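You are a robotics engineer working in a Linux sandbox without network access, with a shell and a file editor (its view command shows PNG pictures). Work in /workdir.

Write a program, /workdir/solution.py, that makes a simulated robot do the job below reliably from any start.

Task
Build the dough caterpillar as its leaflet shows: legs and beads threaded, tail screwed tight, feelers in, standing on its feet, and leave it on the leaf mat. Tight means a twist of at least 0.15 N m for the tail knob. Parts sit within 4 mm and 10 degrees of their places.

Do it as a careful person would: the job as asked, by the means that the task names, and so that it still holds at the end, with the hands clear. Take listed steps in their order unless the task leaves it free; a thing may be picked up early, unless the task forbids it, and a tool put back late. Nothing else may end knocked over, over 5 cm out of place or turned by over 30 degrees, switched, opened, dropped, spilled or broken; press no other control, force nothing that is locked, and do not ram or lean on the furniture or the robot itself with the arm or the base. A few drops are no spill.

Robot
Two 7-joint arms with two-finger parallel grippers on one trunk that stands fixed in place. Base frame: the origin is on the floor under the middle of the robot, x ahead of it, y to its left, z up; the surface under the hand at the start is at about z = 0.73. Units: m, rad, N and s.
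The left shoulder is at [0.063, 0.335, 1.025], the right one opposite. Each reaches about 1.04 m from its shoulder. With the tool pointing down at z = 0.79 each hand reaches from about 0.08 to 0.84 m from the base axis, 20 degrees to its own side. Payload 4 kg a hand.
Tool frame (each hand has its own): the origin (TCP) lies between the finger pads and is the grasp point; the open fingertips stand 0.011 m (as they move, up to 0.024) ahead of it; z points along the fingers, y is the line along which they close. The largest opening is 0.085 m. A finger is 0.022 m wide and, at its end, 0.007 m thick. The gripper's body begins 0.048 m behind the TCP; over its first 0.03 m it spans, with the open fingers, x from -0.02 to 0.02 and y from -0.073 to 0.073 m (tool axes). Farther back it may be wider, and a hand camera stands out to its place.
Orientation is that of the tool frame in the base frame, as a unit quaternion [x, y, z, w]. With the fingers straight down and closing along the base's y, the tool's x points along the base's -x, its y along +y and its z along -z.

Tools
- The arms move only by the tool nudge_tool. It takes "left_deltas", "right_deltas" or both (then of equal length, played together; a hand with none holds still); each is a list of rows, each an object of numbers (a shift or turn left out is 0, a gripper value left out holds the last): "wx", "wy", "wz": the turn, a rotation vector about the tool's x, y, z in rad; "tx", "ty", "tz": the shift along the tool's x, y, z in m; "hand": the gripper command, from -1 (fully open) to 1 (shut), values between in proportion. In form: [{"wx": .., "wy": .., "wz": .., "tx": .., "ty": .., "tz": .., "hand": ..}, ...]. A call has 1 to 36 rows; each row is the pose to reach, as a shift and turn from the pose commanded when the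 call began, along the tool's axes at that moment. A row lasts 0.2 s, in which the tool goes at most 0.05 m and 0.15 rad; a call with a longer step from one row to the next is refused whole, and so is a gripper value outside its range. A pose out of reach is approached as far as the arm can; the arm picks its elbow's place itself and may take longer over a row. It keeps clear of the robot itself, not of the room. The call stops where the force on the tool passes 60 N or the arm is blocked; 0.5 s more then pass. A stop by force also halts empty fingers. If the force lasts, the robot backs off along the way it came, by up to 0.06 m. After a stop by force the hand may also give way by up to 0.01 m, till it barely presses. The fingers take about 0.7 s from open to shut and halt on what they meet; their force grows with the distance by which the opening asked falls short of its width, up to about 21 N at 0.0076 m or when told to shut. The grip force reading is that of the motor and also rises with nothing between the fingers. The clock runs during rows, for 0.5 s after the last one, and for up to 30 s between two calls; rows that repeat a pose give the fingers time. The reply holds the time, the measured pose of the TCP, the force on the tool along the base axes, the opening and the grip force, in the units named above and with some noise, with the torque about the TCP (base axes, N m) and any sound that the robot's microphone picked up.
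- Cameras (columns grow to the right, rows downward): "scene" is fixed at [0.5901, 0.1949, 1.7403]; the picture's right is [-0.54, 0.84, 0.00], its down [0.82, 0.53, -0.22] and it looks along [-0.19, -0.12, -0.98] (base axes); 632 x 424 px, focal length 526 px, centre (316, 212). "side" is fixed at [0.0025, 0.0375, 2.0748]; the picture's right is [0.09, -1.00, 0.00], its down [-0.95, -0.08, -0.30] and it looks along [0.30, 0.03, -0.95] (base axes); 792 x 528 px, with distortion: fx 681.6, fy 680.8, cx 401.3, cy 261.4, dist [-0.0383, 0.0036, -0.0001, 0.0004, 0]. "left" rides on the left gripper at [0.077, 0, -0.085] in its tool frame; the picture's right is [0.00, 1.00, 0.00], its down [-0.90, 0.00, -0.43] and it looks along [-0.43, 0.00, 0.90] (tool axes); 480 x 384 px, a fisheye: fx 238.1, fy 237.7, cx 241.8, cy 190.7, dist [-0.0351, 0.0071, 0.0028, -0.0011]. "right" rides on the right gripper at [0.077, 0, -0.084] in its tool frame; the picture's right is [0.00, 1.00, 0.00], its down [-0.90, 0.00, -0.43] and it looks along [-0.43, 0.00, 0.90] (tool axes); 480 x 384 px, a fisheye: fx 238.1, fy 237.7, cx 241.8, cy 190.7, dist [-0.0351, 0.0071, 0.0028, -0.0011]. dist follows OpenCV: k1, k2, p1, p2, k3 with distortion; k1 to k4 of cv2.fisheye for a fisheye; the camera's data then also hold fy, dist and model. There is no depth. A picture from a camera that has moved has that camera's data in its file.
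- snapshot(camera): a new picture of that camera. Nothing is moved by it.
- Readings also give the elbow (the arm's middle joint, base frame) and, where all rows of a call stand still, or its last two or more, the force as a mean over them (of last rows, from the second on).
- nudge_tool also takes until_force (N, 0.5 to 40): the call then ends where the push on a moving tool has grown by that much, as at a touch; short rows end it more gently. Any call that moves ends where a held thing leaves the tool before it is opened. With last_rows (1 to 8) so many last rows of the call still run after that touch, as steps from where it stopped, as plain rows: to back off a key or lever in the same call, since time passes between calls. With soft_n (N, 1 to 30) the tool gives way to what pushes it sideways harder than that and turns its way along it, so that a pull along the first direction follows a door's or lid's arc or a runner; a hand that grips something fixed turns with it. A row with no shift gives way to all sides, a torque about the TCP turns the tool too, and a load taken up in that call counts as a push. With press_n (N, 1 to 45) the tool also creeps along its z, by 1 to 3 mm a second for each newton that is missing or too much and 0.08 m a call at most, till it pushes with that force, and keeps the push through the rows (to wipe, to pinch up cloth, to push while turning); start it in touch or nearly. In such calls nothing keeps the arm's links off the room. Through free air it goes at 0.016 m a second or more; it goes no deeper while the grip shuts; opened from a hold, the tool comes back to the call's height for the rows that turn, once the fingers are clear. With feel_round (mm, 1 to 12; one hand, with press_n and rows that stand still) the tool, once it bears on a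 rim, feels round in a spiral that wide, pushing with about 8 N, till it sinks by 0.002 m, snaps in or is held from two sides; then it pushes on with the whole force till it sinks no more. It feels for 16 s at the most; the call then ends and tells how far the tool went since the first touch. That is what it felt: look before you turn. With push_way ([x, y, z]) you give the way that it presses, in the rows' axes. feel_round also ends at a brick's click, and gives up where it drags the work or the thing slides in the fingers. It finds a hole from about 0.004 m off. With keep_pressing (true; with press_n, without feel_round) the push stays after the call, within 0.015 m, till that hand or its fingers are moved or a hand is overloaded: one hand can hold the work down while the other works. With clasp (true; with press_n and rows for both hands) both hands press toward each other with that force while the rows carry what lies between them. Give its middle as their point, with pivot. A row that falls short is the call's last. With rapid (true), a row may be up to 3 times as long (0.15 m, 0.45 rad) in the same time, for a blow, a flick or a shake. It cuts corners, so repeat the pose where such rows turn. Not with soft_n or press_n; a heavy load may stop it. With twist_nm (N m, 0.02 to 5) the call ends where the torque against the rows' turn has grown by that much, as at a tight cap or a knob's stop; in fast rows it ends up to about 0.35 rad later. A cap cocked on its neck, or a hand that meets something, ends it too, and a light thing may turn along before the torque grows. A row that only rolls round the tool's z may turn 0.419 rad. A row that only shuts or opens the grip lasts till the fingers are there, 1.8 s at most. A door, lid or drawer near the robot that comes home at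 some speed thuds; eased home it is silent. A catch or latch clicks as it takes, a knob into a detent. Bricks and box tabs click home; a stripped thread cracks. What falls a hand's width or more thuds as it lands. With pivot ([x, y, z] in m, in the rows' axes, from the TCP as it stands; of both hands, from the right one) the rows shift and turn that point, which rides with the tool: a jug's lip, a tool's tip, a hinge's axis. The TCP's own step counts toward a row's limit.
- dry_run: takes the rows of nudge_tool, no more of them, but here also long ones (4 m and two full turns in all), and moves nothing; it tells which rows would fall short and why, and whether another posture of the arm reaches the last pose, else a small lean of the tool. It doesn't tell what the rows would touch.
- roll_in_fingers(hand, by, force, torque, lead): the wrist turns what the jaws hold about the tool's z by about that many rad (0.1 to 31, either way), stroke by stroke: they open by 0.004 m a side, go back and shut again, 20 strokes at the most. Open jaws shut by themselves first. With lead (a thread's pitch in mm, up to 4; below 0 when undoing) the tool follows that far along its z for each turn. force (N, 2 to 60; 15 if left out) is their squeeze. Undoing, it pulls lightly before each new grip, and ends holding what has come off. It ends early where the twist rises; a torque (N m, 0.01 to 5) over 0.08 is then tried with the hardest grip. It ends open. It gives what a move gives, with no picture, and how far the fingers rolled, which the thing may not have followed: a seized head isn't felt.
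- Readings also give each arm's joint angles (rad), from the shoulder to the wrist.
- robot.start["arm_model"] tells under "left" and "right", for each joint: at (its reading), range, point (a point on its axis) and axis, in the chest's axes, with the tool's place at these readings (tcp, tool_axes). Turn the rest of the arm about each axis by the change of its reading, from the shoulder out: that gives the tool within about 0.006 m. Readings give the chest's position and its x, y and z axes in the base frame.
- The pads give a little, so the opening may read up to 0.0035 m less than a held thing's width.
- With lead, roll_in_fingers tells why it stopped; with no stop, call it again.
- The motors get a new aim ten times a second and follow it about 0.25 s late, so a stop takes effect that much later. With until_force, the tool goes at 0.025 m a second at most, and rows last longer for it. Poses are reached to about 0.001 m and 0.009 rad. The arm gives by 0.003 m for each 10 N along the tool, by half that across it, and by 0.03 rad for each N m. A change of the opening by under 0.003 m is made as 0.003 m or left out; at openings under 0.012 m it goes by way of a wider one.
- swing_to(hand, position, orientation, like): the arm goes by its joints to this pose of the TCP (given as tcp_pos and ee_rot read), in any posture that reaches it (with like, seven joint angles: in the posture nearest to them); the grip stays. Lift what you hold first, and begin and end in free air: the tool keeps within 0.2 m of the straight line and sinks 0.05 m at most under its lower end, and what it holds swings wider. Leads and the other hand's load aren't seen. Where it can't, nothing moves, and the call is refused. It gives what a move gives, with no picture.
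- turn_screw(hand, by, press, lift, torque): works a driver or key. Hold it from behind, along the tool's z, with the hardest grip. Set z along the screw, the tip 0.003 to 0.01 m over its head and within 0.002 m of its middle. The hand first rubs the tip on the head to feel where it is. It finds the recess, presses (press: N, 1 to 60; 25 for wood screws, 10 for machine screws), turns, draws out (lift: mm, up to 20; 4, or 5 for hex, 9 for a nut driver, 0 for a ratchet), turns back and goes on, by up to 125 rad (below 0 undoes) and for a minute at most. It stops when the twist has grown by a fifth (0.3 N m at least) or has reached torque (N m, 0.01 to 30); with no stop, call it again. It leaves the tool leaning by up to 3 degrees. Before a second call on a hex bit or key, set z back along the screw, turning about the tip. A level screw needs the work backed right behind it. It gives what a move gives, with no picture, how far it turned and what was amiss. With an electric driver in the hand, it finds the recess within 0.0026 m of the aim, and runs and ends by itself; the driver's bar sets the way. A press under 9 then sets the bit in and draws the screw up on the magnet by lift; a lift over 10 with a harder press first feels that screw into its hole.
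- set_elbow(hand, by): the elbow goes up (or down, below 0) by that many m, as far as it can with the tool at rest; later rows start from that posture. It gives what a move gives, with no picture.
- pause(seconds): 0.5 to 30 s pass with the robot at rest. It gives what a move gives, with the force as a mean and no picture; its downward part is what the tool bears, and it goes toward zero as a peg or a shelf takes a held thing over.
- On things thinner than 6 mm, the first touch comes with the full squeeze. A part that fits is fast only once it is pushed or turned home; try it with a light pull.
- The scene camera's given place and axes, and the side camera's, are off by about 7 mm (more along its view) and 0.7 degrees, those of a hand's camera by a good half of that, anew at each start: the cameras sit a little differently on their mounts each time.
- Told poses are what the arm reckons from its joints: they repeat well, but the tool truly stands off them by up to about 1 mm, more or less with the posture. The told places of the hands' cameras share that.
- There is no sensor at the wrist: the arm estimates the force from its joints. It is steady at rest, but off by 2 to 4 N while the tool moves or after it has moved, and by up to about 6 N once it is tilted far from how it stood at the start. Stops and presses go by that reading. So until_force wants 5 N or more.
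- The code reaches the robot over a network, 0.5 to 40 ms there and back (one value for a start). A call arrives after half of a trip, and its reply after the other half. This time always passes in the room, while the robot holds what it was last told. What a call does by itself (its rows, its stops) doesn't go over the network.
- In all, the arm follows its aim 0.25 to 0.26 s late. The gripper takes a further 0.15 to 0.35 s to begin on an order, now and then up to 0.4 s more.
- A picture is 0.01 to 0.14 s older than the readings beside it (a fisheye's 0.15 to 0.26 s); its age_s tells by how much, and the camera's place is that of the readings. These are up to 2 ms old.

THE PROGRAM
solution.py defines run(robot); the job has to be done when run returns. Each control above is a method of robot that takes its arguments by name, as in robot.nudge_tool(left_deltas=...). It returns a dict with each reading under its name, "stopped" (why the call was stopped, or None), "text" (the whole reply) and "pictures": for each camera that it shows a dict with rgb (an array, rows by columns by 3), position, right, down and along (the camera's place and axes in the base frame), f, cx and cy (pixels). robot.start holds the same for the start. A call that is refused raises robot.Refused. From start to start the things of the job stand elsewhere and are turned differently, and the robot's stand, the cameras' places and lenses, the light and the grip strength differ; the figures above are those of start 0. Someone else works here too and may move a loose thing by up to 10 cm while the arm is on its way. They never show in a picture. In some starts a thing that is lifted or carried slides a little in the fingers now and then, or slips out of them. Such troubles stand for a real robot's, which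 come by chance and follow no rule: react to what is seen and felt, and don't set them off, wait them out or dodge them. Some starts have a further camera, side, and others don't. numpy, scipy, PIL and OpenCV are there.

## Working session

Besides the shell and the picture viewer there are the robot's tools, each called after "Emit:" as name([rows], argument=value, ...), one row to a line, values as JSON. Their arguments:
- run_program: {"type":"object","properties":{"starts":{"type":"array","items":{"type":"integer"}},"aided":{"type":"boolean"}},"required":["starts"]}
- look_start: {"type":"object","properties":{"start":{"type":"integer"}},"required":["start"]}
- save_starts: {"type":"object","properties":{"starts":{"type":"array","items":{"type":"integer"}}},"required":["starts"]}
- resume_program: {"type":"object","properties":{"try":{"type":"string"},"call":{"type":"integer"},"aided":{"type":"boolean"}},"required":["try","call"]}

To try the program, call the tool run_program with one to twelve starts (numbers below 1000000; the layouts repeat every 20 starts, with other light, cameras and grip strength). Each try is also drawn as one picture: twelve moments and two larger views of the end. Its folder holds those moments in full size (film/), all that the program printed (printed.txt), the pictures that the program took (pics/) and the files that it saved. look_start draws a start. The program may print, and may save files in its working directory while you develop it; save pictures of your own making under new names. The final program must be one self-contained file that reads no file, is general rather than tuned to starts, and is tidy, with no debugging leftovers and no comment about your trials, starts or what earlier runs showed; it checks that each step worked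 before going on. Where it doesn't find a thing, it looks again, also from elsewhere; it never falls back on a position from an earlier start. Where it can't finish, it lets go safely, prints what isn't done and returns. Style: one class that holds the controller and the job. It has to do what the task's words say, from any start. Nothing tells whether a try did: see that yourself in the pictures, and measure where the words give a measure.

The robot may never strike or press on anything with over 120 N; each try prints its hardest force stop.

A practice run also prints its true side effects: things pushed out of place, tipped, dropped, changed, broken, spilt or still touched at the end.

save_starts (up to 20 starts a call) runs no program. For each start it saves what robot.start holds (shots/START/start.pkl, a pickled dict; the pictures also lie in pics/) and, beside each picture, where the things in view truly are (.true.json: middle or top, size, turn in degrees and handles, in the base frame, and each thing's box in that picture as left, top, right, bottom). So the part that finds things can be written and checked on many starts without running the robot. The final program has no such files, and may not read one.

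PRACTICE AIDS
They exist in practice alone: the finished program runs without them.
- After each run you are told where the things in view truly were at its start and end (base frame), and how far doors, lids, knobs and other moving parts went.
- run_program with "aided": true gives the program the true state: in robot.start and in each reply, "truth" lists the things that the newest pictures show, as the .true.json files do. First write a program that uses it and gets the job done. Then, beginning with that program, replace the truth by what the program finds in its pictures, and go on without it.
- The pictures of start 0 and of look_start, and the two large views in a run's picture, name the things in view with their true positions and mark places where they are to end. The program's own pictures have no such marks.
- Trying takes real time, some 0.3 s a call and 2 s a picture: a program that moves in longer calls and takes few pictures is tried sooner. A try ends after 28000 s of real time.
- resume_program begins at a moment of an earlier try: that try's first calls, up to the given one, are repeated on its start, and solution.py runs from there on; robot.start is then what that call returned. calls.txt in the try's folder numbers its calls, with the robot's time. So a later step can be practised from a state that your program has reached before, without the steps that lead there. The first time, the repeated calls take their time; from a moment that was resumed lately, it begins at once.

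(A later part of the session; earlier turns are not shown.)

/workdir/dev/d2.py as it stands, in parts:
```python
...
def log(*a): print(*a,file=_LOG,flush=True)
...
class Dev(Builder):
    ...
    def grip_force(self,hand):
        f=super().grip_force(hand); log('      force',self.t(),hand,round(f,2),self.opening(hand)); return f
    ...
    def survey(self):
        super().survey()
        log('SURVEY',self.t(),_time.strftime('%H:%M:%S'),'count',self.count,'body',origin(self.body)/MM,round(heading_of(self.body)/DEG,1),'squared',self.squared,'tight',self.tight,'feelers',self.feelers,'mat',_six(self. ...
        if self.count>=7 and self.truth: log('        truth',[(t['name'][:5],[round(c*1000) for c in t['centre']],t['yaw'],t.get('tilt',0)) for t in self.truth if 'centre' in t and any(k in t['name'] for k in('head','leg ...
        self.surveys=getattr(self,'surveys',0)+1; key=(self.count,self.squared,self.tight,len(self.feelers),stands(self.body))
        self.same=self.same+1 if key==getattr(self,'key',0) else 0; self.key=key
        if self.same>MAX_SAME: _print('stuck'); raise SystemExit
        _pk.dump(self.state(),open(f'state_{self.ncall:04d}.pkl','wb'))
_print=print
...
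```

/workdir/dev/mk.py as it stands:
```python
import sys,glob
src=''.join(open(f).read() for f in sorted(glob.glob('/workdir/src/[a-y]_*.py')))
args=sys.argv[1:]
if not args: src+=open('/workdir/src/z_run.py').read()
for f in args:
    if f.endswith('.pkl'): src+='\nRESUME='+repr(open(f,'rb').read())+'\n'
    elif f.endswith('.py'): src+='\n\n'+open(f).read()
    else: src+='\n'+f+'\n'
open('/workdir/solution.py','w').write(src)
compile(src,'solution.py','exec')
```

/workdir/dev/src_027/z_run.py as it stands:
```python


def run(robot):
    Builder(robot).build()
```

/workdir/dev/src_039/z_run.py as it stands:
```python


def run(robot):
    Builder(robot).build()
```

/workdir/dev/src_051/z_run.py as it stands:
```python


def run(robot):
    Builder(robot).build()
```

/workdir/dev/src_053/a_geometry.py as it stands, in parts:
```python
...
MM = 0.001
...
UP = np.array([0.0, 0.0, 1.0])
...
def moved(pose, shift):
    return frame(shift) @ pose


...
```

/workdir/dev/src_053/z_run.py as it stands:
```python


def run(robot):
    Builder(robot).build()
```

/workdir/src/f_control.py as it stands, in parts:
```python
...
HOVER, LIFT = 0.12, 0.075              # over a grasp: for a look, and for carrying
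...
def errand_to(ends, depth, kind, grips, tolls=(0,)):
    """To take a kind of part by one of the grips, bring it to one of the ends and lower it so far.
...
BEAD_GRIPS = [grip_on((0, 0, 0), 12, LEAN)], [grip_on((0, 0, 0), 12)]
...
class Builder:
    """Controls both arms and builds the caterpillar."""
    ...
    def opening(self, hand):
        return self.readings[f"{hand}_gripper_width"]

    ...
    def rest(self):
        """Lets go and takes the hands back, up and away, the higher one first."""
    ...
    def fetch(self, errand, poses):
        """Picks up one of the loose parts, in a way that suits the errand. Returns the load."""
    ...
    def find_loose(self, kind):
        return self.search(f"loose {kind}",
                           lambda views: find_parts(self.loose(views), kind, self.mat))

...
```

```bash
cd /workdir && cat dev/x38.py dev/x39.py; cat runs/038_start12/printed.txt runs/038_start13/printed.txt runs/039_start10/printed.txt runs/039_start13/printed.txt | cut -c1-900; cat runs/030_start11/printed.txt | cut -c1-400
```

```text
def run(robot):
    global DEV
    DEV=b=Dev(robot); b.setbacks=0; b.truth=None
    b.survey(); hand='left'
    b.face_head(hand)
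    grasp = placed(b.work_spot(), origin(b.body)) @ HEAD_GRIPS[hand]
    b.move(hand, grasp @ frame((0, 0, -0.04)), speed=0.1)
    b.ease_in(hand, grasp)
    for ask in (50,49,48,47,46):
        out=[]
        for k in range(10):
            b.grip(hand,[0.085,0.07,0.062][k%3])
            t=b.readings['t']; Builder.grip(b,hand,ask*MM); r=b.readings
            out.append(f"{r['left_gripper_width']*1000:.1f}:{r['left_finger_force']:.1f}({r['t']-t:.1f})")
        _print(ask,' '.join(out))
    b.rest()
def run(robot):
    global DEV
    DEV=b=Dev(robot); b.setbacks=0; b.truth=None
    b.survey(); hand='left'
    grip=upright((0,0,0),-np.pi/2)@aim((ROD_TIP+0.006)*UP,0)
    over = moved(grip, 0.04 * UP)
    b.travel(hand, b.body @ over); b.grip(hand,0.04)
    b.find_top([b.look(hand)])
    b.move(hand, b.body @ over); b.ease_in(hand, b.body @ grip)
    for ask in (3,2.5,2,3.5,4):
        out=[]
        for k in range(10):
            b.grip(hand,[0.04,0.03,0.02][k%3])
            t=b.readings['t']; Builder.grip(b,hand,ask*MM); r=b.readings; b.call('pause',seconds=1); r2=b.readings
            out.append(f"{r['left_gripper_width']*1000:.1f}:{r['left_finger_force']:.1f}/{r2['left_finger_force']:.1f}({r['t']-t:.1f})")
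        _print(ask,' '.join(out))
    b.rest()
50 52.7:6.6(1.3) 52.7:7.4(1.2) 52.4:7.2(1.1) 52.4:7.5(1.3) 52.4:7.2(1.1) 52.4:7.7(1.4) 52.4:8.2(1.3) 52.4:8.0(1.1) 52.4:7.8(1.1) 52.4:8.0(1.3)
49 52.0:10.2(1.3) 52.0:10.6(1.6) 52.0:10.9(1.7) 52.4:10.0(1.5) 52.0:11.6(1.4) 52.0:10.8(1.8) 52.0:10.2(1.3) 52.0:10.6(1.1) 52.0:10.5(1.6) 52.0:10.0(1.3)
48 51.7:11.3(1.3) 51.7:11.6(1.2) 51.7:11.7(1.1) 51.7:11.3(1.1) 51.7:11.8(1.3) 51.7:11.6(1.2) 51.7:10.8(1.3) 51.7:11.9(1.3) 51.7:12.0(1.1) 51.7:11.4(1.4)
47 51.3:14.4(1.3) 51.3:15.2(1.1) 50.7:14.5(1.8) 51.3:13.2(1.3) 50.7:14.5(1.7) 50.7:14.3(1.8) 50.7:12.4(1.3) 50.7:11.7(1.8) 50.7:12.1(1.8) 50.7:11.9(1.3)
46 50.3:14.0(1.5) 50.0:14.5(1.2) 50.0:15.5(1.3) 50.0:13.1(1.3) 50.0:15.1(1.1) 50.0:15.0(1.9) 50.0:12.2(1.3) 50.0:12.2(2.0) 50.0:11.7(1.7) 50.0:12.5(1.3)
50 50.0:32.7(1.2) 50.8:0.8(1.3) 50.4:1.5(1.1) 50.8:0.9(1.3) 50.8:0.5(1.1) 50.4:1.7(1.1) 50.8:1.0(1.3) 50.8:0.8(1.3) 50.4:1.5(1.1) 50.8:0.8(1.3)
49 49.6:5.8(1.5) 49.2:5.4(1.1) 50.0:3.2(1.1) 48.0:24.7(1.3) 49.2:1.5(1.3) 49.6:1.1(1.2) 49.6:1.0(1.3) 50.0:0.6(1.1) 49.2:1.6(1.1) 49.6:1.2(1.3)
48 48.8:3.2(2.1) 48.8:3.0(1.1) 50.8:0.1(1.8) 48.8:1.4(1.3) 48.4:2.1(1.3) 47.6:6.6(1.1) 48.8:2.7(2.1) 47.6:5.2(1.3) 46.0:32.0(1.1) 48.8:0.9(1.3)
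47 54.0:2.3(2.0) 48.0:4.9(1.3) 48.0:4.9(1.0) 47.6:6.0(1.1) 47.6:4.9(1.1) 47.6:5.7(1.3) 47.6:5.4(1.5) 46.4:25.8(1.1) 50.4:0.1(2.0) 49.6:0.0(1.9)
46 47.2:4.8(2.2) 46.7:3.4(1.3) 44.8:26.4(1.1) 44.8:30.3(1.6) 46.7:3.6(1.1) 46.7:3.8(1.1) 44.4:31.2(1.3) 46.7:3.2(1.1) 46.7:4.0(1.1) 50.0:0.1(2.1)
3 6.7:25.8/26.1(1.1) 7.1:28.2/27.9(2.0) 7.1:29.0/29.5(1.1) 7.1:28.6/28.6(1.9) 6.7:30.1/29.3(2.0) 6.7:29.6/29.6(1.9) 6.7:30.2/29.3(2.1) 6.7:29.4/29.3(1.7) 6.7:29.8/29.6(1.8) 6.7:29.7/29.5(1.9)
2.5 6.7:30.0/30.2(2.0) 6.7:29.4/29.4(1.8) 6.7:29.8/29.8(1.8) 6.7:29.4/29.9(1.8) 6.7:29.9/29.8(1.8) 6.7:30.0/30.2(1.7) 6.7:29.6/29.7(1.8) 6.7:29.3/29.6(1.8) 6.7:29.4/29.3(1.3) 6.7:29.4/30.0(1.9)
2 7.1:28.7/28.6(1.8) 7.1:29.5/29.7(1.8) 7.1:29.3/28.9(1.1) 7.1:28.8/28.9(1.8) 7.1:28.7/28.2(1.3) 7.1:27.4/27.4(1.2) 7.1:26.8/27.0(1.4) 7.1:27.4/27.5(1.4) 7.1:26.3/26.8(1.2) 7.1:26.2/26.6(1.3)
3.5 7.1:29.2/29.0(1.9) 7.1:29.3/28.5(1.9) 7.1:28.9/28.3(1.2) 6.7:26.8/26.8(1.9) 7.1:14.4/14.3(1.5) 6.7:29.6/28.1(1.1) 7.1:14.4/14.0(1.3) 6.7:28.7/28.6(1.9) 7.1:13.8/14.1(1.2) 7.1:28.7/28.6(1.9)
4 7.1:26.5/26.7(1.6) 7.1:26.3/26.3(1.4) 6.7:27.3/27.9(1.4) 7.1:26.7/26.7(1.5) 6.7:27.2/27.5(1.5) 7.1:26.6/26.3(1.3) 7.1:27.7/26.9(1.1) 6.7:27.8/27.7(1.5) 7.1:26.3/25.9(1.3) 7.1:27.8/26.8(1.8)
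3 6.4:33.2/33.3(1.7) 6.4:38.9/38.6(2.1) 6.0:39.9/40.4(1.1) 6.0:40.9/41.2(1.8) 6.0:40.5/40.8(1.9) 5.6:40.5/40.6(1.3) 5.6:40.9/40.3(1.8) 5.6:40.2/40.3(1.9) 6.0:40.9/40.9(1.1) 6.0:40.8/40.9(1.8)
2.5 5.6:40.5/40.2(1.8) 6.0:40.3/40.7(1.8) 6.0:40.0/40.7(1.1) 6.0:40.8/39.9(1.7) 5.6:40.2/40.2(1.8) 5.6:40.5/40.4(1.3) 5.6:40.2/41.0(1.7) 6.0:40.7/40.5(1.7) 6.0:41.0/41.0(1.1) 6.0:40.1/41.0(1.8)
2 6.0:39.9/40.4(1.5) 6.0:39.4/39.5(1.3) 5.6:40.1/40.4(1.3) 5.6:40.6/40.5(1.5) 5.6:40.0/40.2(1.3) 5.6:40.5/40.1(1.5) 5.6:40.0/40.6(1.5) 6.0:40.1/40.3(1.5) 6.0:40.2/40.2(1.3) 6.0:39.4/39.4(1.5)
3.5 5.6:40.2/40.4(1.3) 5.6:40.7/40.5(1.5) 5.6:40.5/40.0(1.3) 5.6:40.1/40.1(1.3) 5.6:40.3/40.1(1.1) 5.6:40.7/40.4(1.2) 6.0:39.1/39.4(1.5) 6.0:39.1/39.4(1.5) 6.0:39.2/38.8(1.1) 5.6:40.5/40.1(1.6)
4 5.6:40.3/40.1(1.5) 5.6:40.3/40.5(1.1) 5.6:40.6/40.1(1.3) 5.6:40.3/40.6(1.5) 5.6:40.7/40.5(1.5) 5.6:40.5/40.1(1.3) 6.0:39.5/39.7(1.7) 6.0:39.2/39.4(1.1) 6.0:38.4/38.9(1.3) 5.6:40.0/40.8(1.4)
Traceback (most recent call last):
  File "solution.py", line 1546, in run
    load=b.fetch(e,[pose]); h=load.hand
  File "solution.py", line 1011, in fetch
    views = self.loose([self.look(hand)])
                        ~~~~~~~~~^^^^^^
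  File "solution.py", line 1488, in look
    _pk.dump((q,{k:v for k,v in self.readings.items() if k!='pictures'},r.get('truth'),self.state()),open(f'snap_{self.n:03d}_{hand}_{tag.replace("<","-")}.pkl','wb'))
    ~~~~~~~~^^^^^^^^^^^^^^^^^^^^^^^^^^^^^^^^^^^^^^^^^^^^^^^^^^^^^^^^^^^^^^^^^^^^^^^^^^^^^^^^^^^^^^^^^^^^^^^^^^^^^^^^^^^^^^^^^^^^^^^^^^^^^^^^^^^^^^^^^^^^^^^^^^^^^^^^^^^
AttributeError: Can't get local object 'run.<locals>.<lambda>'
```

```bash
cd /workdir && cat dev/x32.py; for d in runs/031_start11 runs/032_start11 runs/032_start13 runs/033_start13 runs/034_start11 runs/035_start13 runs/036_start13 runs/036_start9 runs/037_start13 runs/037_start9; do echo "== $d"; grep -v "look \|plan \|find_parts\|fit \|SURVEY\|off \[" $d/log.txt | cut -c1-250 | head -9; done
```

```text
def run(robot):
    import time
    h='right'
    def order(a,**k):
        t=order.t; r=robot.nudge_tool(right_deltas=[{'hand':1-2*a*MM/WIDE,**k}]); order.t=r['t']
        return f"{r[h+'_gripper_width']/MM:.1f}/{r[h+'_finger_force']}({r['t']-t:.1f})"
    order.t=0
    log(list(robot.dry_run(right_deltas=[{'tx':0.001}]).keys()))
    log([k for k in robot.snapshot(camera='right').keys()])
    for a in (40.5,43,41.5):
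        out=[]
        for k in range(25): order(64); out.append(order(a))
        log(a,*out)
    out=[]
    for k in range(25): order(64,tx=0.0005); out.append(order(40.5,tx=-0.0005))
    log('moving',*out)
    for step in (0.5,1,1.5,2,2.5,-0.5,-1,-1.5,-2,-2.5):
        out=[]
        for k in range(4): order(64); out+=[order(43),order(43+step),'|']
        log('step',step,*out)
== runs/031_start11
S 21.688311688311686
  ## blue 43 gripped [44s c29] w 0.0435 F 1.0
  ## blue 43 1s [46s c30] w 0.0435 F 0.6
  ## blue 43 4s [49s c31] w 0.0435 F 0.3
  ## blue 43 lifted [50s c32] w 0.0435 F 0.6
      held [-0.4  0.5 -0.6  0.1 -0.8 -0. ] change [ 0.1  0.5  0.   0.1 -0.8 -0. ] w 0.0435 true-est [ 0.1  -0.03  0.07] tilt 0 yaw 80.0 vs -91
  ## blue 43 20s [72s c35] w 0.0435 F 1.3
      held [-0.4  0.5 -0.6  0.1 -0.9 -0. ] change [ 0.   0.1  0.   0.  -0.1 -0. ] w 0.0435 true-est [ 0.05 -0.02 -0.04] tilt 0 yaw 80.0 vs -91
  ## blue 43 down [75s c39] w 0.0435 F 0.3
== runs/032_start11
S 20.38961038961039
ERR the part isn't between the fingers
      grip [64s c43] left run 0.0405 -> 0.0411 2.1
  ## blue calls (47, 40.5) 2.2s 47.3/0.0 41.1/2.1 | 40.8/0.7 up 40.8/1.2
      grip [70s c48] left run 0.064 -> 0.0649 0.0
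  ## blue calls (47, 40.5) 2.4s 46.9/0.0 40.5/1.5 | 40.5/1.2 up 40.5/0.5
  ## blue calls (47, 40.5) 2.3s 47.3/0.1 40.8/1.5 | 40.8/0.8 up 40.5/0.9
      grip [86s c63] left run 0.047 -> 0.0476 0.0
      [91s c67] nudge_tool run<_run_code left [0.3418, 0.2037, 0.7596] F [2.0, -0.4, -0.9] w 0.0411 ['stopped in row 2 (left hand): the held thing left the tool; the commanded pose is now the measured one']
== runs/032_start13
S 44.54545454545454
      [44s c34] nudge_tool run<_run_code left [0.3785, 0.2137, 0.7691] F [1.8, 1.9, 1.0] w 0.0408 ['stopped in row 1 (left hand): the held thing left the tool; the commanded pose is now the measured one']
  ## blue calls (47, 44, 40.8) 3.6s 47.2/0.1 44.4/0.0 34.0/10.2 | 40.8/0.9
ERR stopped in row 1 (left hand): the held thing left the tool; the commanded pose is now the measured one
      [73s c51] nudge_tool grip<grip right [0.3857, 0.0125, 0.7572] F [0.1, -1.4, 1.0] w 0.0413 ['stopped in row 1 (right hand): the held thing left the tool; the commanded pose is now the measured one']
      grip [73s c51] right run 0.0405 -> 0.0413 0.6
  ## blue calls (47, 40.5) 3.2s 47.2/0.0 41.3/0.6! | 40.8/0.1 up 40.8/1.0
  ## blue calls (47, 40.5) 2.4s 46.7/0.0 39.6/1.2 | 39.6/0.8 up 39.6/1.2
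      grip [87s c64] right run 0.047 -> 0.0476 0.0
== runs/033_start13
S 44.285714285714285
      held [ 0.1 -0.2  0.5  0.1 -0.8 -0. ] change [ 0.2 -0.2  0.3  0.1 -0.8 -0. ] w 0.0408 true-est [-0.1   0.26 -0.69] tilt 0 yaw 67.0 vs -87
  ## blue moving 40.5 40.8/1.3 40.8/1.7 40.8/1.1 40.8/1.7 up 40.8/1.6
      grip [50s c39] left run 0.064 -> 0.0648 0.0
  ## blue moving 40.5 39.2/2.5 39.2/2.5 39.2/2.4 39.2/2.2 up 39.2/2.5
      [60s c48] nudge_tool run<_run_code left [0.3787, 0.2134, 0.7575] F [0.9, -0.1, -1.3] w 0.0404 ['stopped in row 1 (left hand): the held thing left the tool; the commanded pose is now the measured one']
  ## blue moving 40.5 40.4/0.0! 40.8/0.4 40.8/0.7 40.8/0.2 up 40.8/0.2
      grip [66s c55] left run 0.064 -> 0.0648 0.1
  ## blue moving 40.5 40.8/0.8 40.8/1.0 40.8/0.7 40.8/0.5 up 40.8/0.4
== runs/034_start11
['stopped', 'text', 'every row is in reach', 'truth', 'pictures']
['stopped', 'text', 'taken', 'truth', 'pictures']
40.5 40.5/0.1(1.1) 40.5/0.0(1.1) 40.5/0.0(1.3) 40.5/0.0(1.1) 40.5/0.0(1.3) 40.5/0.1(1.1) 40.5/0.0(1.1) 40.5/0.1(1.1) 40.5/0.2(1.1) 40.5/0.1(1.3) 40.5/0.0(1.1) 40.5/0.0(1.3) 40.5/0.1(1.1) 40.5/0.1(1.1) 40.5/0.0(1.3) 40.5/0.2(1.3) 40.5/0.1(1.1) 40.5/0.
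43 43.2/0.1(1.1) 43.2/0.1(1.4) 43.2/0.0(1.1) 43.2/0.0(1.1) 43.2/0.1(1.1) 43.2/0.1(1.3) 43.2/0.0(1.3) 43.2/0.0(1.1) 43.2/0.1(1.1) 43.2/0.1(1.1) 43.2/0.0(1.3) 43.2/0.2(1.5) 43.2/0.1(1.3) 43.2/0.0(1.2) 43.2/0.0(1.5) 43.2/0.2(1.1) 43.2/0.0(1.1) 43.2/0.0(
41.5 41.1/0.1(1.1) 41.1/0.1(1.1) 41.1/0.1(1.3) 41.1/0.0(1.1) 41.1/0.1(1.2) 41.1/0.0(1.1) 41.1/0.0(1.1) 41.1/0.0(1.1) 41.1/0.1(1.3) 41.1/0.0(1.3) 41.1/0.0(1.4) 41.1/0.1(1.1) 41.1/0.0(1.1) 41.1/0.0(1.3) 41.1/0.1(1.1) 41.1/0.0(1.1) 41.1/0.0(1.2) 41.1/0.
moving 40.1/0.1(1.1) 40.1/0.0(1.3) 40.1/0.0(1.2) 40.1/0.0(1.1) 40.1/0.1(1.3) 40.1/0.2(1.3) 40.1/0.1(1.3) 40.1/0.2(1.2) 40.1/0.1(1.1) 41.1/0.0(1.1) 41.1/0.0(1.1) 41.1/0.1(1.1) 41.1/0.1(1.1) 41.1/0.0(1.2) 41.1/0.0(1.1) 41.1/0.0(1.1) 41.1/0.1(1.1) 41.1/
step 0.5 43.2/0.1(1.1) 43.2/0.0(0.7) | 43.2/0.1(1.1) 43.2/0.0(0.7) | 43.2/0.0(1.3) 43.2/0.1(0.7) | 42.8/0.0(1.2) 42.8/0.0(0.7) |
step 1 42.8/0.1(1.3) 42.8/0.1(0.7) | 42.8/0.1(1.1) 42.8/0.1(0.7) | 42.8/0.0(1.1) 42.8/0.0(0.7) | 42.8/0.1(1.4) 42.8/0.1(0.7) |
step 1.5 42.8/0.2(1.1) 42.8/0.1(0.7) | 42.8/0.0(1.5) 42.8/0.1(0.7) | 42.8/0.1(1.3) 42.8/0.2(0.7) | 42.8/0.0(1.2) 42.8/0.1(0.7) |
== runs/035_start13
S 44.41558441558442
      grip [41s c30] right run 0.043 -> 0.0436 0.4
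      held [-0.2 -0.  -0.5  0.1 -0.8  0. ] change [-0.1 -0.  -1.1  0.1 -0.8  0. ] w 0.0436 true-est [-0.06  0.3  -0.75] tilt 0 yaw 66.0 vs 92
      grip [47s c37] right run 0.043 -> 0.0436 0.4
      grip [52s c42] right run 0.043 -> 0.044 0.2
      grip [72s c62] right run 0.043 -> 0.0436 0.6
      grip [77s c67] right run 0.043 -> 0.0436 0.5
      grip [82s c72] right run 0.043 -> 0.0436 0.6
      grip [87s c77] right run 0.043 -> 0.0436 0.8
== runs/036_start13
S 44.285714285714285
      grip [41s c30] right run 0.043 -> 0.0436 1.5
      grip [48s c36] right run 0.043 -> 0.0436 0.7
      [49s c37] nudge_tool grip<grip right [0.3826, -0.0725, 0.7572] F [-0.8, 1.3, 1.8] w 0.0413 ['stopped in row 1 (right hand): the held thing left the tool; the commanded pose is now the measured one']
      grip [52s c40] right run 0.0411 -> 0.0432 0.0
      grip [55s c43] right run 0.0411 -> 0.0432 0.0
      grip [58s c46] right run 0.0411 -> 0.0432 0.0
      grip [61s c49] right run 0.0411 -> 0.0432 0.1
      grip [64s c52] right run 0.0411 -> 0.0432 0.0
== runs/036_start9
      [14s c5] swing_to go_to_lookout<rest left [0.4697, 0.3197, 1.1102] F [-0.7, -0.8, 1.0] w 0.0852 []
S 27.92207792207792
      [58s c38] nudge_tool grip<grip right [0.3829, -0.098, 0.7577] F [0.3, -1.2, -1.6] w 0.0411 ['stopped in row 1 (right hand): the held thing left the tool; the commanded pose is now the measured one']
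      grip [63s c42] right run 0.052 -> 0.0528 0.1
      grip [64s c44] right run 0.0411 -> 0.0429 0.1
      grip [66s c45] right run 0.052 -> 0.0528 0.1
      grip [68s c47] right run 0.0411 -> 0.0429 0.1
      grip [69s c48] right run 0.052 -> 0.0528 0.0
      grip [70s c50] right run 0.0411 -> 0.0429 0.0
== runs/037_start13
  ## free [(43,), (40, 41.6)] 40.4/0.0(1.4) 40.4 | 40.4/0.0(1.4) 40.4 | 40.4/0.0(1.4) 40.4 |
  ## free [(41, 42.6)] 41.3/0.2(1.3) 41.3 | 41.3/0.1(1.3) 41.3 | 41.3/0.2(1.4) 41.3 |
  ## free [(41, 41, 42.6)] 41.3/0.0(1.5) 41.3 | 41.3/0.0(1.5) 41.3 | 41.3/0.1(1.5) 41.3 |
  ## free [(43,), (40, 40, 41.6)] 40.4/0.0(1.1) 40.4 | 40.4/0.0(1.1) 40.4 | 40.4/0.1(1.1) 40.4 |
  ## free [(41, 41, 41, 42.6)] 41.3/0.0(1.7) 41.3 | 41.3/0.1(1.8) 41.3 | 41.3/0.1(1.7) 41.3 |
      grip [110s c90] right run 0.052 -> 0.0528 0.0
      grip [130s c108] right run 0.052 -> 0.0528 0.1
      grip [147s c123] right run 0.052 -> 0.0528 0.0
      grip [165s c138] right run 0.052 -> 0.0528 0.2
== runs/037_start9
  ## free [(43,), (40, 41.6)] 40.5/0.0(1.4) 40.5 | 40.5/0.0(1.4) 40.5 | 40.5/0.0(1.0) 40.5 |
  ## free [(41, 42.6)] 41.1/0.0(1.3) 41.1 | 41.1/0.1(1.4) 41.1 | 41.1/0.1(1.4) 41.1 |
  ## free [(41, 41, 42.6)] 41.1/0.2(1.6) 41.1 | 41.1/0.0(1.6) 41.1 | 41.1/0.1(1.6) 41.1 |
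  ## free [(43,), (40, 40, 41.6)] 40.5/0.0(1.7) 40.5 | 39.9/0.1(1.1) 39.9 | 39.9/0.0(1.1) 39.9 |
  ## free [(41, 41, 41, 42.6)] 41.1/0.0(1.7) 41.1 | 41.1/0.1(1.7) 41.1 | 41.1/0.1(1.7) 41.1 |
      [74s c56] swing_to go_to_lookout<rest left [0.4702, 0.3201, 1.11] F [-0.9, -1.0, 0.4] w 0.0852 []
      grip [178s c133] right run 0.052 -> 0.0528 0.1
  ## red [(43,), (40, 41.6)] 41.7/1.4(1.6) 42.9/0.5(1.8) 42.9/0.1(1.7) 42.9/0.0(2.0) 42.9/0.1(2.1) 39.9/1.8(1.2) 42.9/0.2(2.0) 42.9/0.1(2.0) 42.9/0.0(1.9) 42.9/0.0(1.9) 42.0/2.0(1.9) 42.0/0.9(1.6) 40.8/1.3(1.4) 40.8/1.4(0.9) 42.3/2.3(1.4) 39.3/2.1(1.
      grip [221s c160] left run 0.052 -> 0.0528 0.0
```

```bash
cd /workdir && for d in runs/040_start{3,11,12} runs/053_start{3,25,27,34,35}; do echo "== $d"; grep -h "  force \[\|left the tool\|lost its" $d/log.txt | grep -v PRINT | grep -B1 "left the tool" | grep -v "^--" | cut -c1-150 | sed 's/nudge_tool//; s/stopped in //' | paste - - | tr -s ' ' | cut -c1-190; done; grep -h "grip \[" runs/053*/log.txt | grep "0.04 ->\|0.0385 ->" | awk '{print $6,$8,$9}' | sort | uniq | tr '\n' ';' | cut -c1-2500
```

```text
== runs/040_start3
 force [308s c183] right 0.87 0.0416	 [314s c185] look_from_both_sides<feel_onto_rod right [0.5204, 0.0332, 1.0341] F [1.1, 0.8, -0.2] w 0.0416 ['row 4 (right h
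 force [390s c228] right 1.27 0.0401	 [396s c229] deliver<bring right [0.4892, -0.0307, 1.0269] F [-1.9, -1.1, 0.5] w 0.0391 ['row 25 (right hand): the held thi
 [547s c300] grip<grip left [0.4297, 0.2828, 0.7573] F [1.1, 0.1, 4.3] w 0.0412 ['row 1 (left hand): the held thing left th	 force [730s c421] right 1.3 0.0409
 [786s c458] grip<grip right [0.3246, 0.2057, 0.7577] F [-0.9, -1.6, 2.5] w 0.0448 ['row 1 (right hand): the held thing lef	 force [797s c468] right 0.83 0.0401
 [819s c486] lower<deliver right [0.4823, 0.0988, 0.9294] F [-0.3, -1.1, 2.5] w 0.0401 ['row 2 (right hand): the held thing	 force [896s c529] left 0.93 0.0416
 [896s c530] deliver<bring left [0.3376, 0.2115, 0.7773] F [-1.5, -1.2, -0.9] w 0.0412 ['row 1 (left hand): the held thing 	
== runs/040_start11
 force [202s c116] right 0.8 0.0415	 [203s c117] deliver<bring right [0.3608, -0.0031, 0.7772] F [-1.0, -0.6, -0.5] w 0.0415 ['row 1 (right hand): the held thi
 force [450s c269] right 22.0 0.0279	 [506s c306] grip<grip right [0.3759, -0.0961, 0.7576] F [1.6, 1.0, -0.8] w 0.0415 ['row 1 (right hand): the held thing lef
 force [614s c390] left 21.8 0.0279	 [668s c428] grip<grip left [0.466, 0.3111, 0.7605] F [-0.3, -0.5, 0.3] w 0.0411 ['row 1 (left hand): the held thing left t
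== runs/040_start12
 force [320s c186] right 0.77 0.0411	 [322s c187] deliver<bring right [0.4741, -0.2465, 0.8269] F [1.2, 2.9, -1.3] w 0.0411 ['row 3 (right hand): the held thing
 force [392s c229] left 1.07 0.0411	 [393s c230] deliver<bring left [0.4521, 0.3368, 0.7791] F [1.6, -1.4, -1.5] w 0.0411 ['row 1 (left hand): the held thing l
 force [672s c368] right 1.03 0.0415	 [698s c386] lower<deliver right [0.4899, 0.0903, 0.8629] F [1.4, 2.4, -1.6] w 0.0415 ['row 4 (right hand): the held thing 
== runs/053_start3
 force [135s c73] right 32.9 0.0279	 [142s c75] deliver<put_by right [0.429, -0.1445, 0.8298] F [-1.3, -1.0, 0.2] w 0.0 ['row 10 (right hand): the held thing l
 force [209s c114] right 32.93 0.0283	 [212s c115] deliver<put_by right [0.4436, -0.1247, 0.8299] F [-0.8, 0.7, -1.0] w 0.0 ['row 10 (right hand): the held thing
 force [323s c182] right 32.67 0.0279	 [326s c183] deliver<bring right [0.5342, -0.0165, 0.9697] F [0.6, 0.2, 1.0] w 0.0 ['row 12 (right hand): the held thing le
 force [566s c318] right 1.6 0.0405	 [628s c355] grip<grip right [0.5035, -0.234, 0.7581] F [-1.3, 0.8, 1.4] w 0.0405 ['row 1 (right hand): the held thing left
 force [693s c400] right 33.03 0.0279	 [694s c401] deliver<bring right [0.4756, -0.0168, 0.8327] F [-0.6, -1.3, 0.0] w 0.0 ['row 4 (right hand): the held thing l
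== runs/053_start25
 force [211s c116] right 1.47 0.0403	 [215s c117] deliver<bring right [0.3826, 0.0167, 0.8842] F [-2.3, 3.8, -1.1] w 0.0403 ['row 17 (right hand): the held thin
 force [379s c222] right 1.73 0.0391	 [382s c223] deliver<bring right [0.3649, 0.0001, 0.8323] F [-2.4, 4.2, -0.6] w 0.0384 ['row 9 (right hand): the held thing
== runs/053_start27
 force [272s c155] right 1.5 0.0408	 [272s c156] deliver<bring right [0.4816, -0.2056, 0.7766] F [1.5, -0.6, -1.4] w 0.0408 ['row 1 (right hand): the held thin
 force [494s c298] right 1.83 0.0408	 [504s c306] feel_onto_rod<lower right [0.5334, 0.0925, 1.0329] F [1.8, -1.4, 0.1] w 0.0408 ['row 1 (right hand): the held 
 force [677s c401] right 2.43 0.0405	 [678s c402] deliver<bring right [0.3231, -0.0898, 0.7773] F [-2.0, 0.0, -1.6] w 0.0405 ['row 1 (right hand): the held thin
 [732s c429] grip<grip right [0.318, -0.1005, 0.7572] F [-1.2, -0.2, 2.1] w 0.0405 ['row 1 (right hand): the held thing lef	
== runs/053_start34
 force [427s c264] right 1.87 0.0395	 [480s c300] grip<grip right [0.3294, -0.0021, 0.7578] F [-2.5, -2.4, -1.4] w 0.04 ['row 1 (right hand): the held thing lef
 force [669s c433] right 2.87 0.0393	 [671s c434] deliver<bring right [0.5287, -0.1681, 0.8351] F [-1.1, -1.4, -0.3] w 0.0393 ['row 7 (right hand): the held thi
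== runs/053_start35
 force [221s c121] right 0.93 0.0408	 [256s c143] grip<grip left [0.3496, 0.2133, 0.7577] F [0.1, -0.9, 0.8] w 0.0411 ['row 1 (left hand): the held thing left t
 force [338s c192] left 2.23 0.0396	 [404s c230] grip<grip right [0.4964, -0.2368, 0.7577] F [-2.1, 1.7, 0.9] w 0.0408 ['row 1 (right hand): the held thing lef
 force [468s c274] right 21.0 0.0279	 [470s c275] deliver<put_by right [0.3782, -0.2123, 0.8299] F [-1.1, -0.8, 0.2] w 0.0 ['row 5 (right hand): the held thing 
0.0385 0.0391 2.0;0.0385 0.0391 2.3;0.0385 0.0391 2.6;0.0385 0.0393 1.6;0.0385 0.0396 2.1;0.0385 0.0396 2.4;0.0385 0.0397 2.5;0.04 0.0408 0.7;0.04 0.0408 1.1;0.04 0.0408 1.2;0.04 0.0408 1.4;0.04 0.0408 1.5;0.04 0.0408 1.6;0.04 0.0408 1.7;0.04 0.0408 1.8;0.04 0.0408 2.0;0.04 0.0408 2.1;0.04 0.0408 2.3;0.04 0.0409 1.0;0.04 0.0409 1.1;0.04 0.0409 1.5;0.04 0.0409 1.8;0.04 0.0409 1.9;0.04 0.0409 2.1;0.04 0.0411 1.0;0.04 0.0411 2.3;0.04 0.0412 2.2;0.04 0.0412 2.4;0.04 0.0416 0.1;0.04 0.0424 0.1;0.04 0.0424 1.6;0.04 0.0428 5.8;0.04 0.0432 1.2;0.04 0.0464 0.1;0.04 0.048 1.8;
```

```bash
cd /workdir && cat > dev/x54.py <<'EOF'
def run(robot):
    global DEV
    import os
    start=int(os.getcwd().split('start')[-1]) if 'start' in os.getcwd() else -1
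    ask=(38.5 if start in (35,27,25,6,34) else 39.2)*MM
    DEV=b=Dev(robot); b.setbacks=0; b.truth=None
    b.survey(); _print('cwd',start,ask)
    def trial(hand,opening):
        if not 0.037<opening<0.042: return Dev.grip(b,hand,opening)
        out=[]
        for k in range(7):
            Builder.grip(b,hand,ask); r=b.readings
            first=f"{r[hand+'_gripper_width']*1000:.1f}/{r[hand+'_finger_force']:.1f}{'!' if r['stopped'] else ''}"
            f=Builder.grip_force(b,hand); out.append(f"{first}>{b.opening(hand)*1000:.1f}/{f:.1f}")
            Builder.grip(b,hand,0.064)
        log('##',ask,kind,*out); raise KeyError
    Dev.trial=staticmethod(trial); type(b).grip0=Dev.grip
    b.state=None; del b.state
    class D(Dev):
        def grip(self,hand,opening):
            return trial(hand,opening) if 0.037<opening<0.042 else Dev.grip(self,hand,opening)
    b.__class__=D
    for kind in ('blue','orange','red'):
        for pose in b.find_loose(kind):
            if pose[1,3]<-0.33: continue
            try: b.fetch(errand_to([moved(pose,LIFT*UP)],LIFT,kind,BEAD_GRIPS[0]),[pose])
            except KeyError: pass
            except RuntimeError as e: log('ERR',e)
            b.rest()
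EOF
python3 dev/mk.py dev/d2.py dev/x54.py
```

```text
(no output)
```

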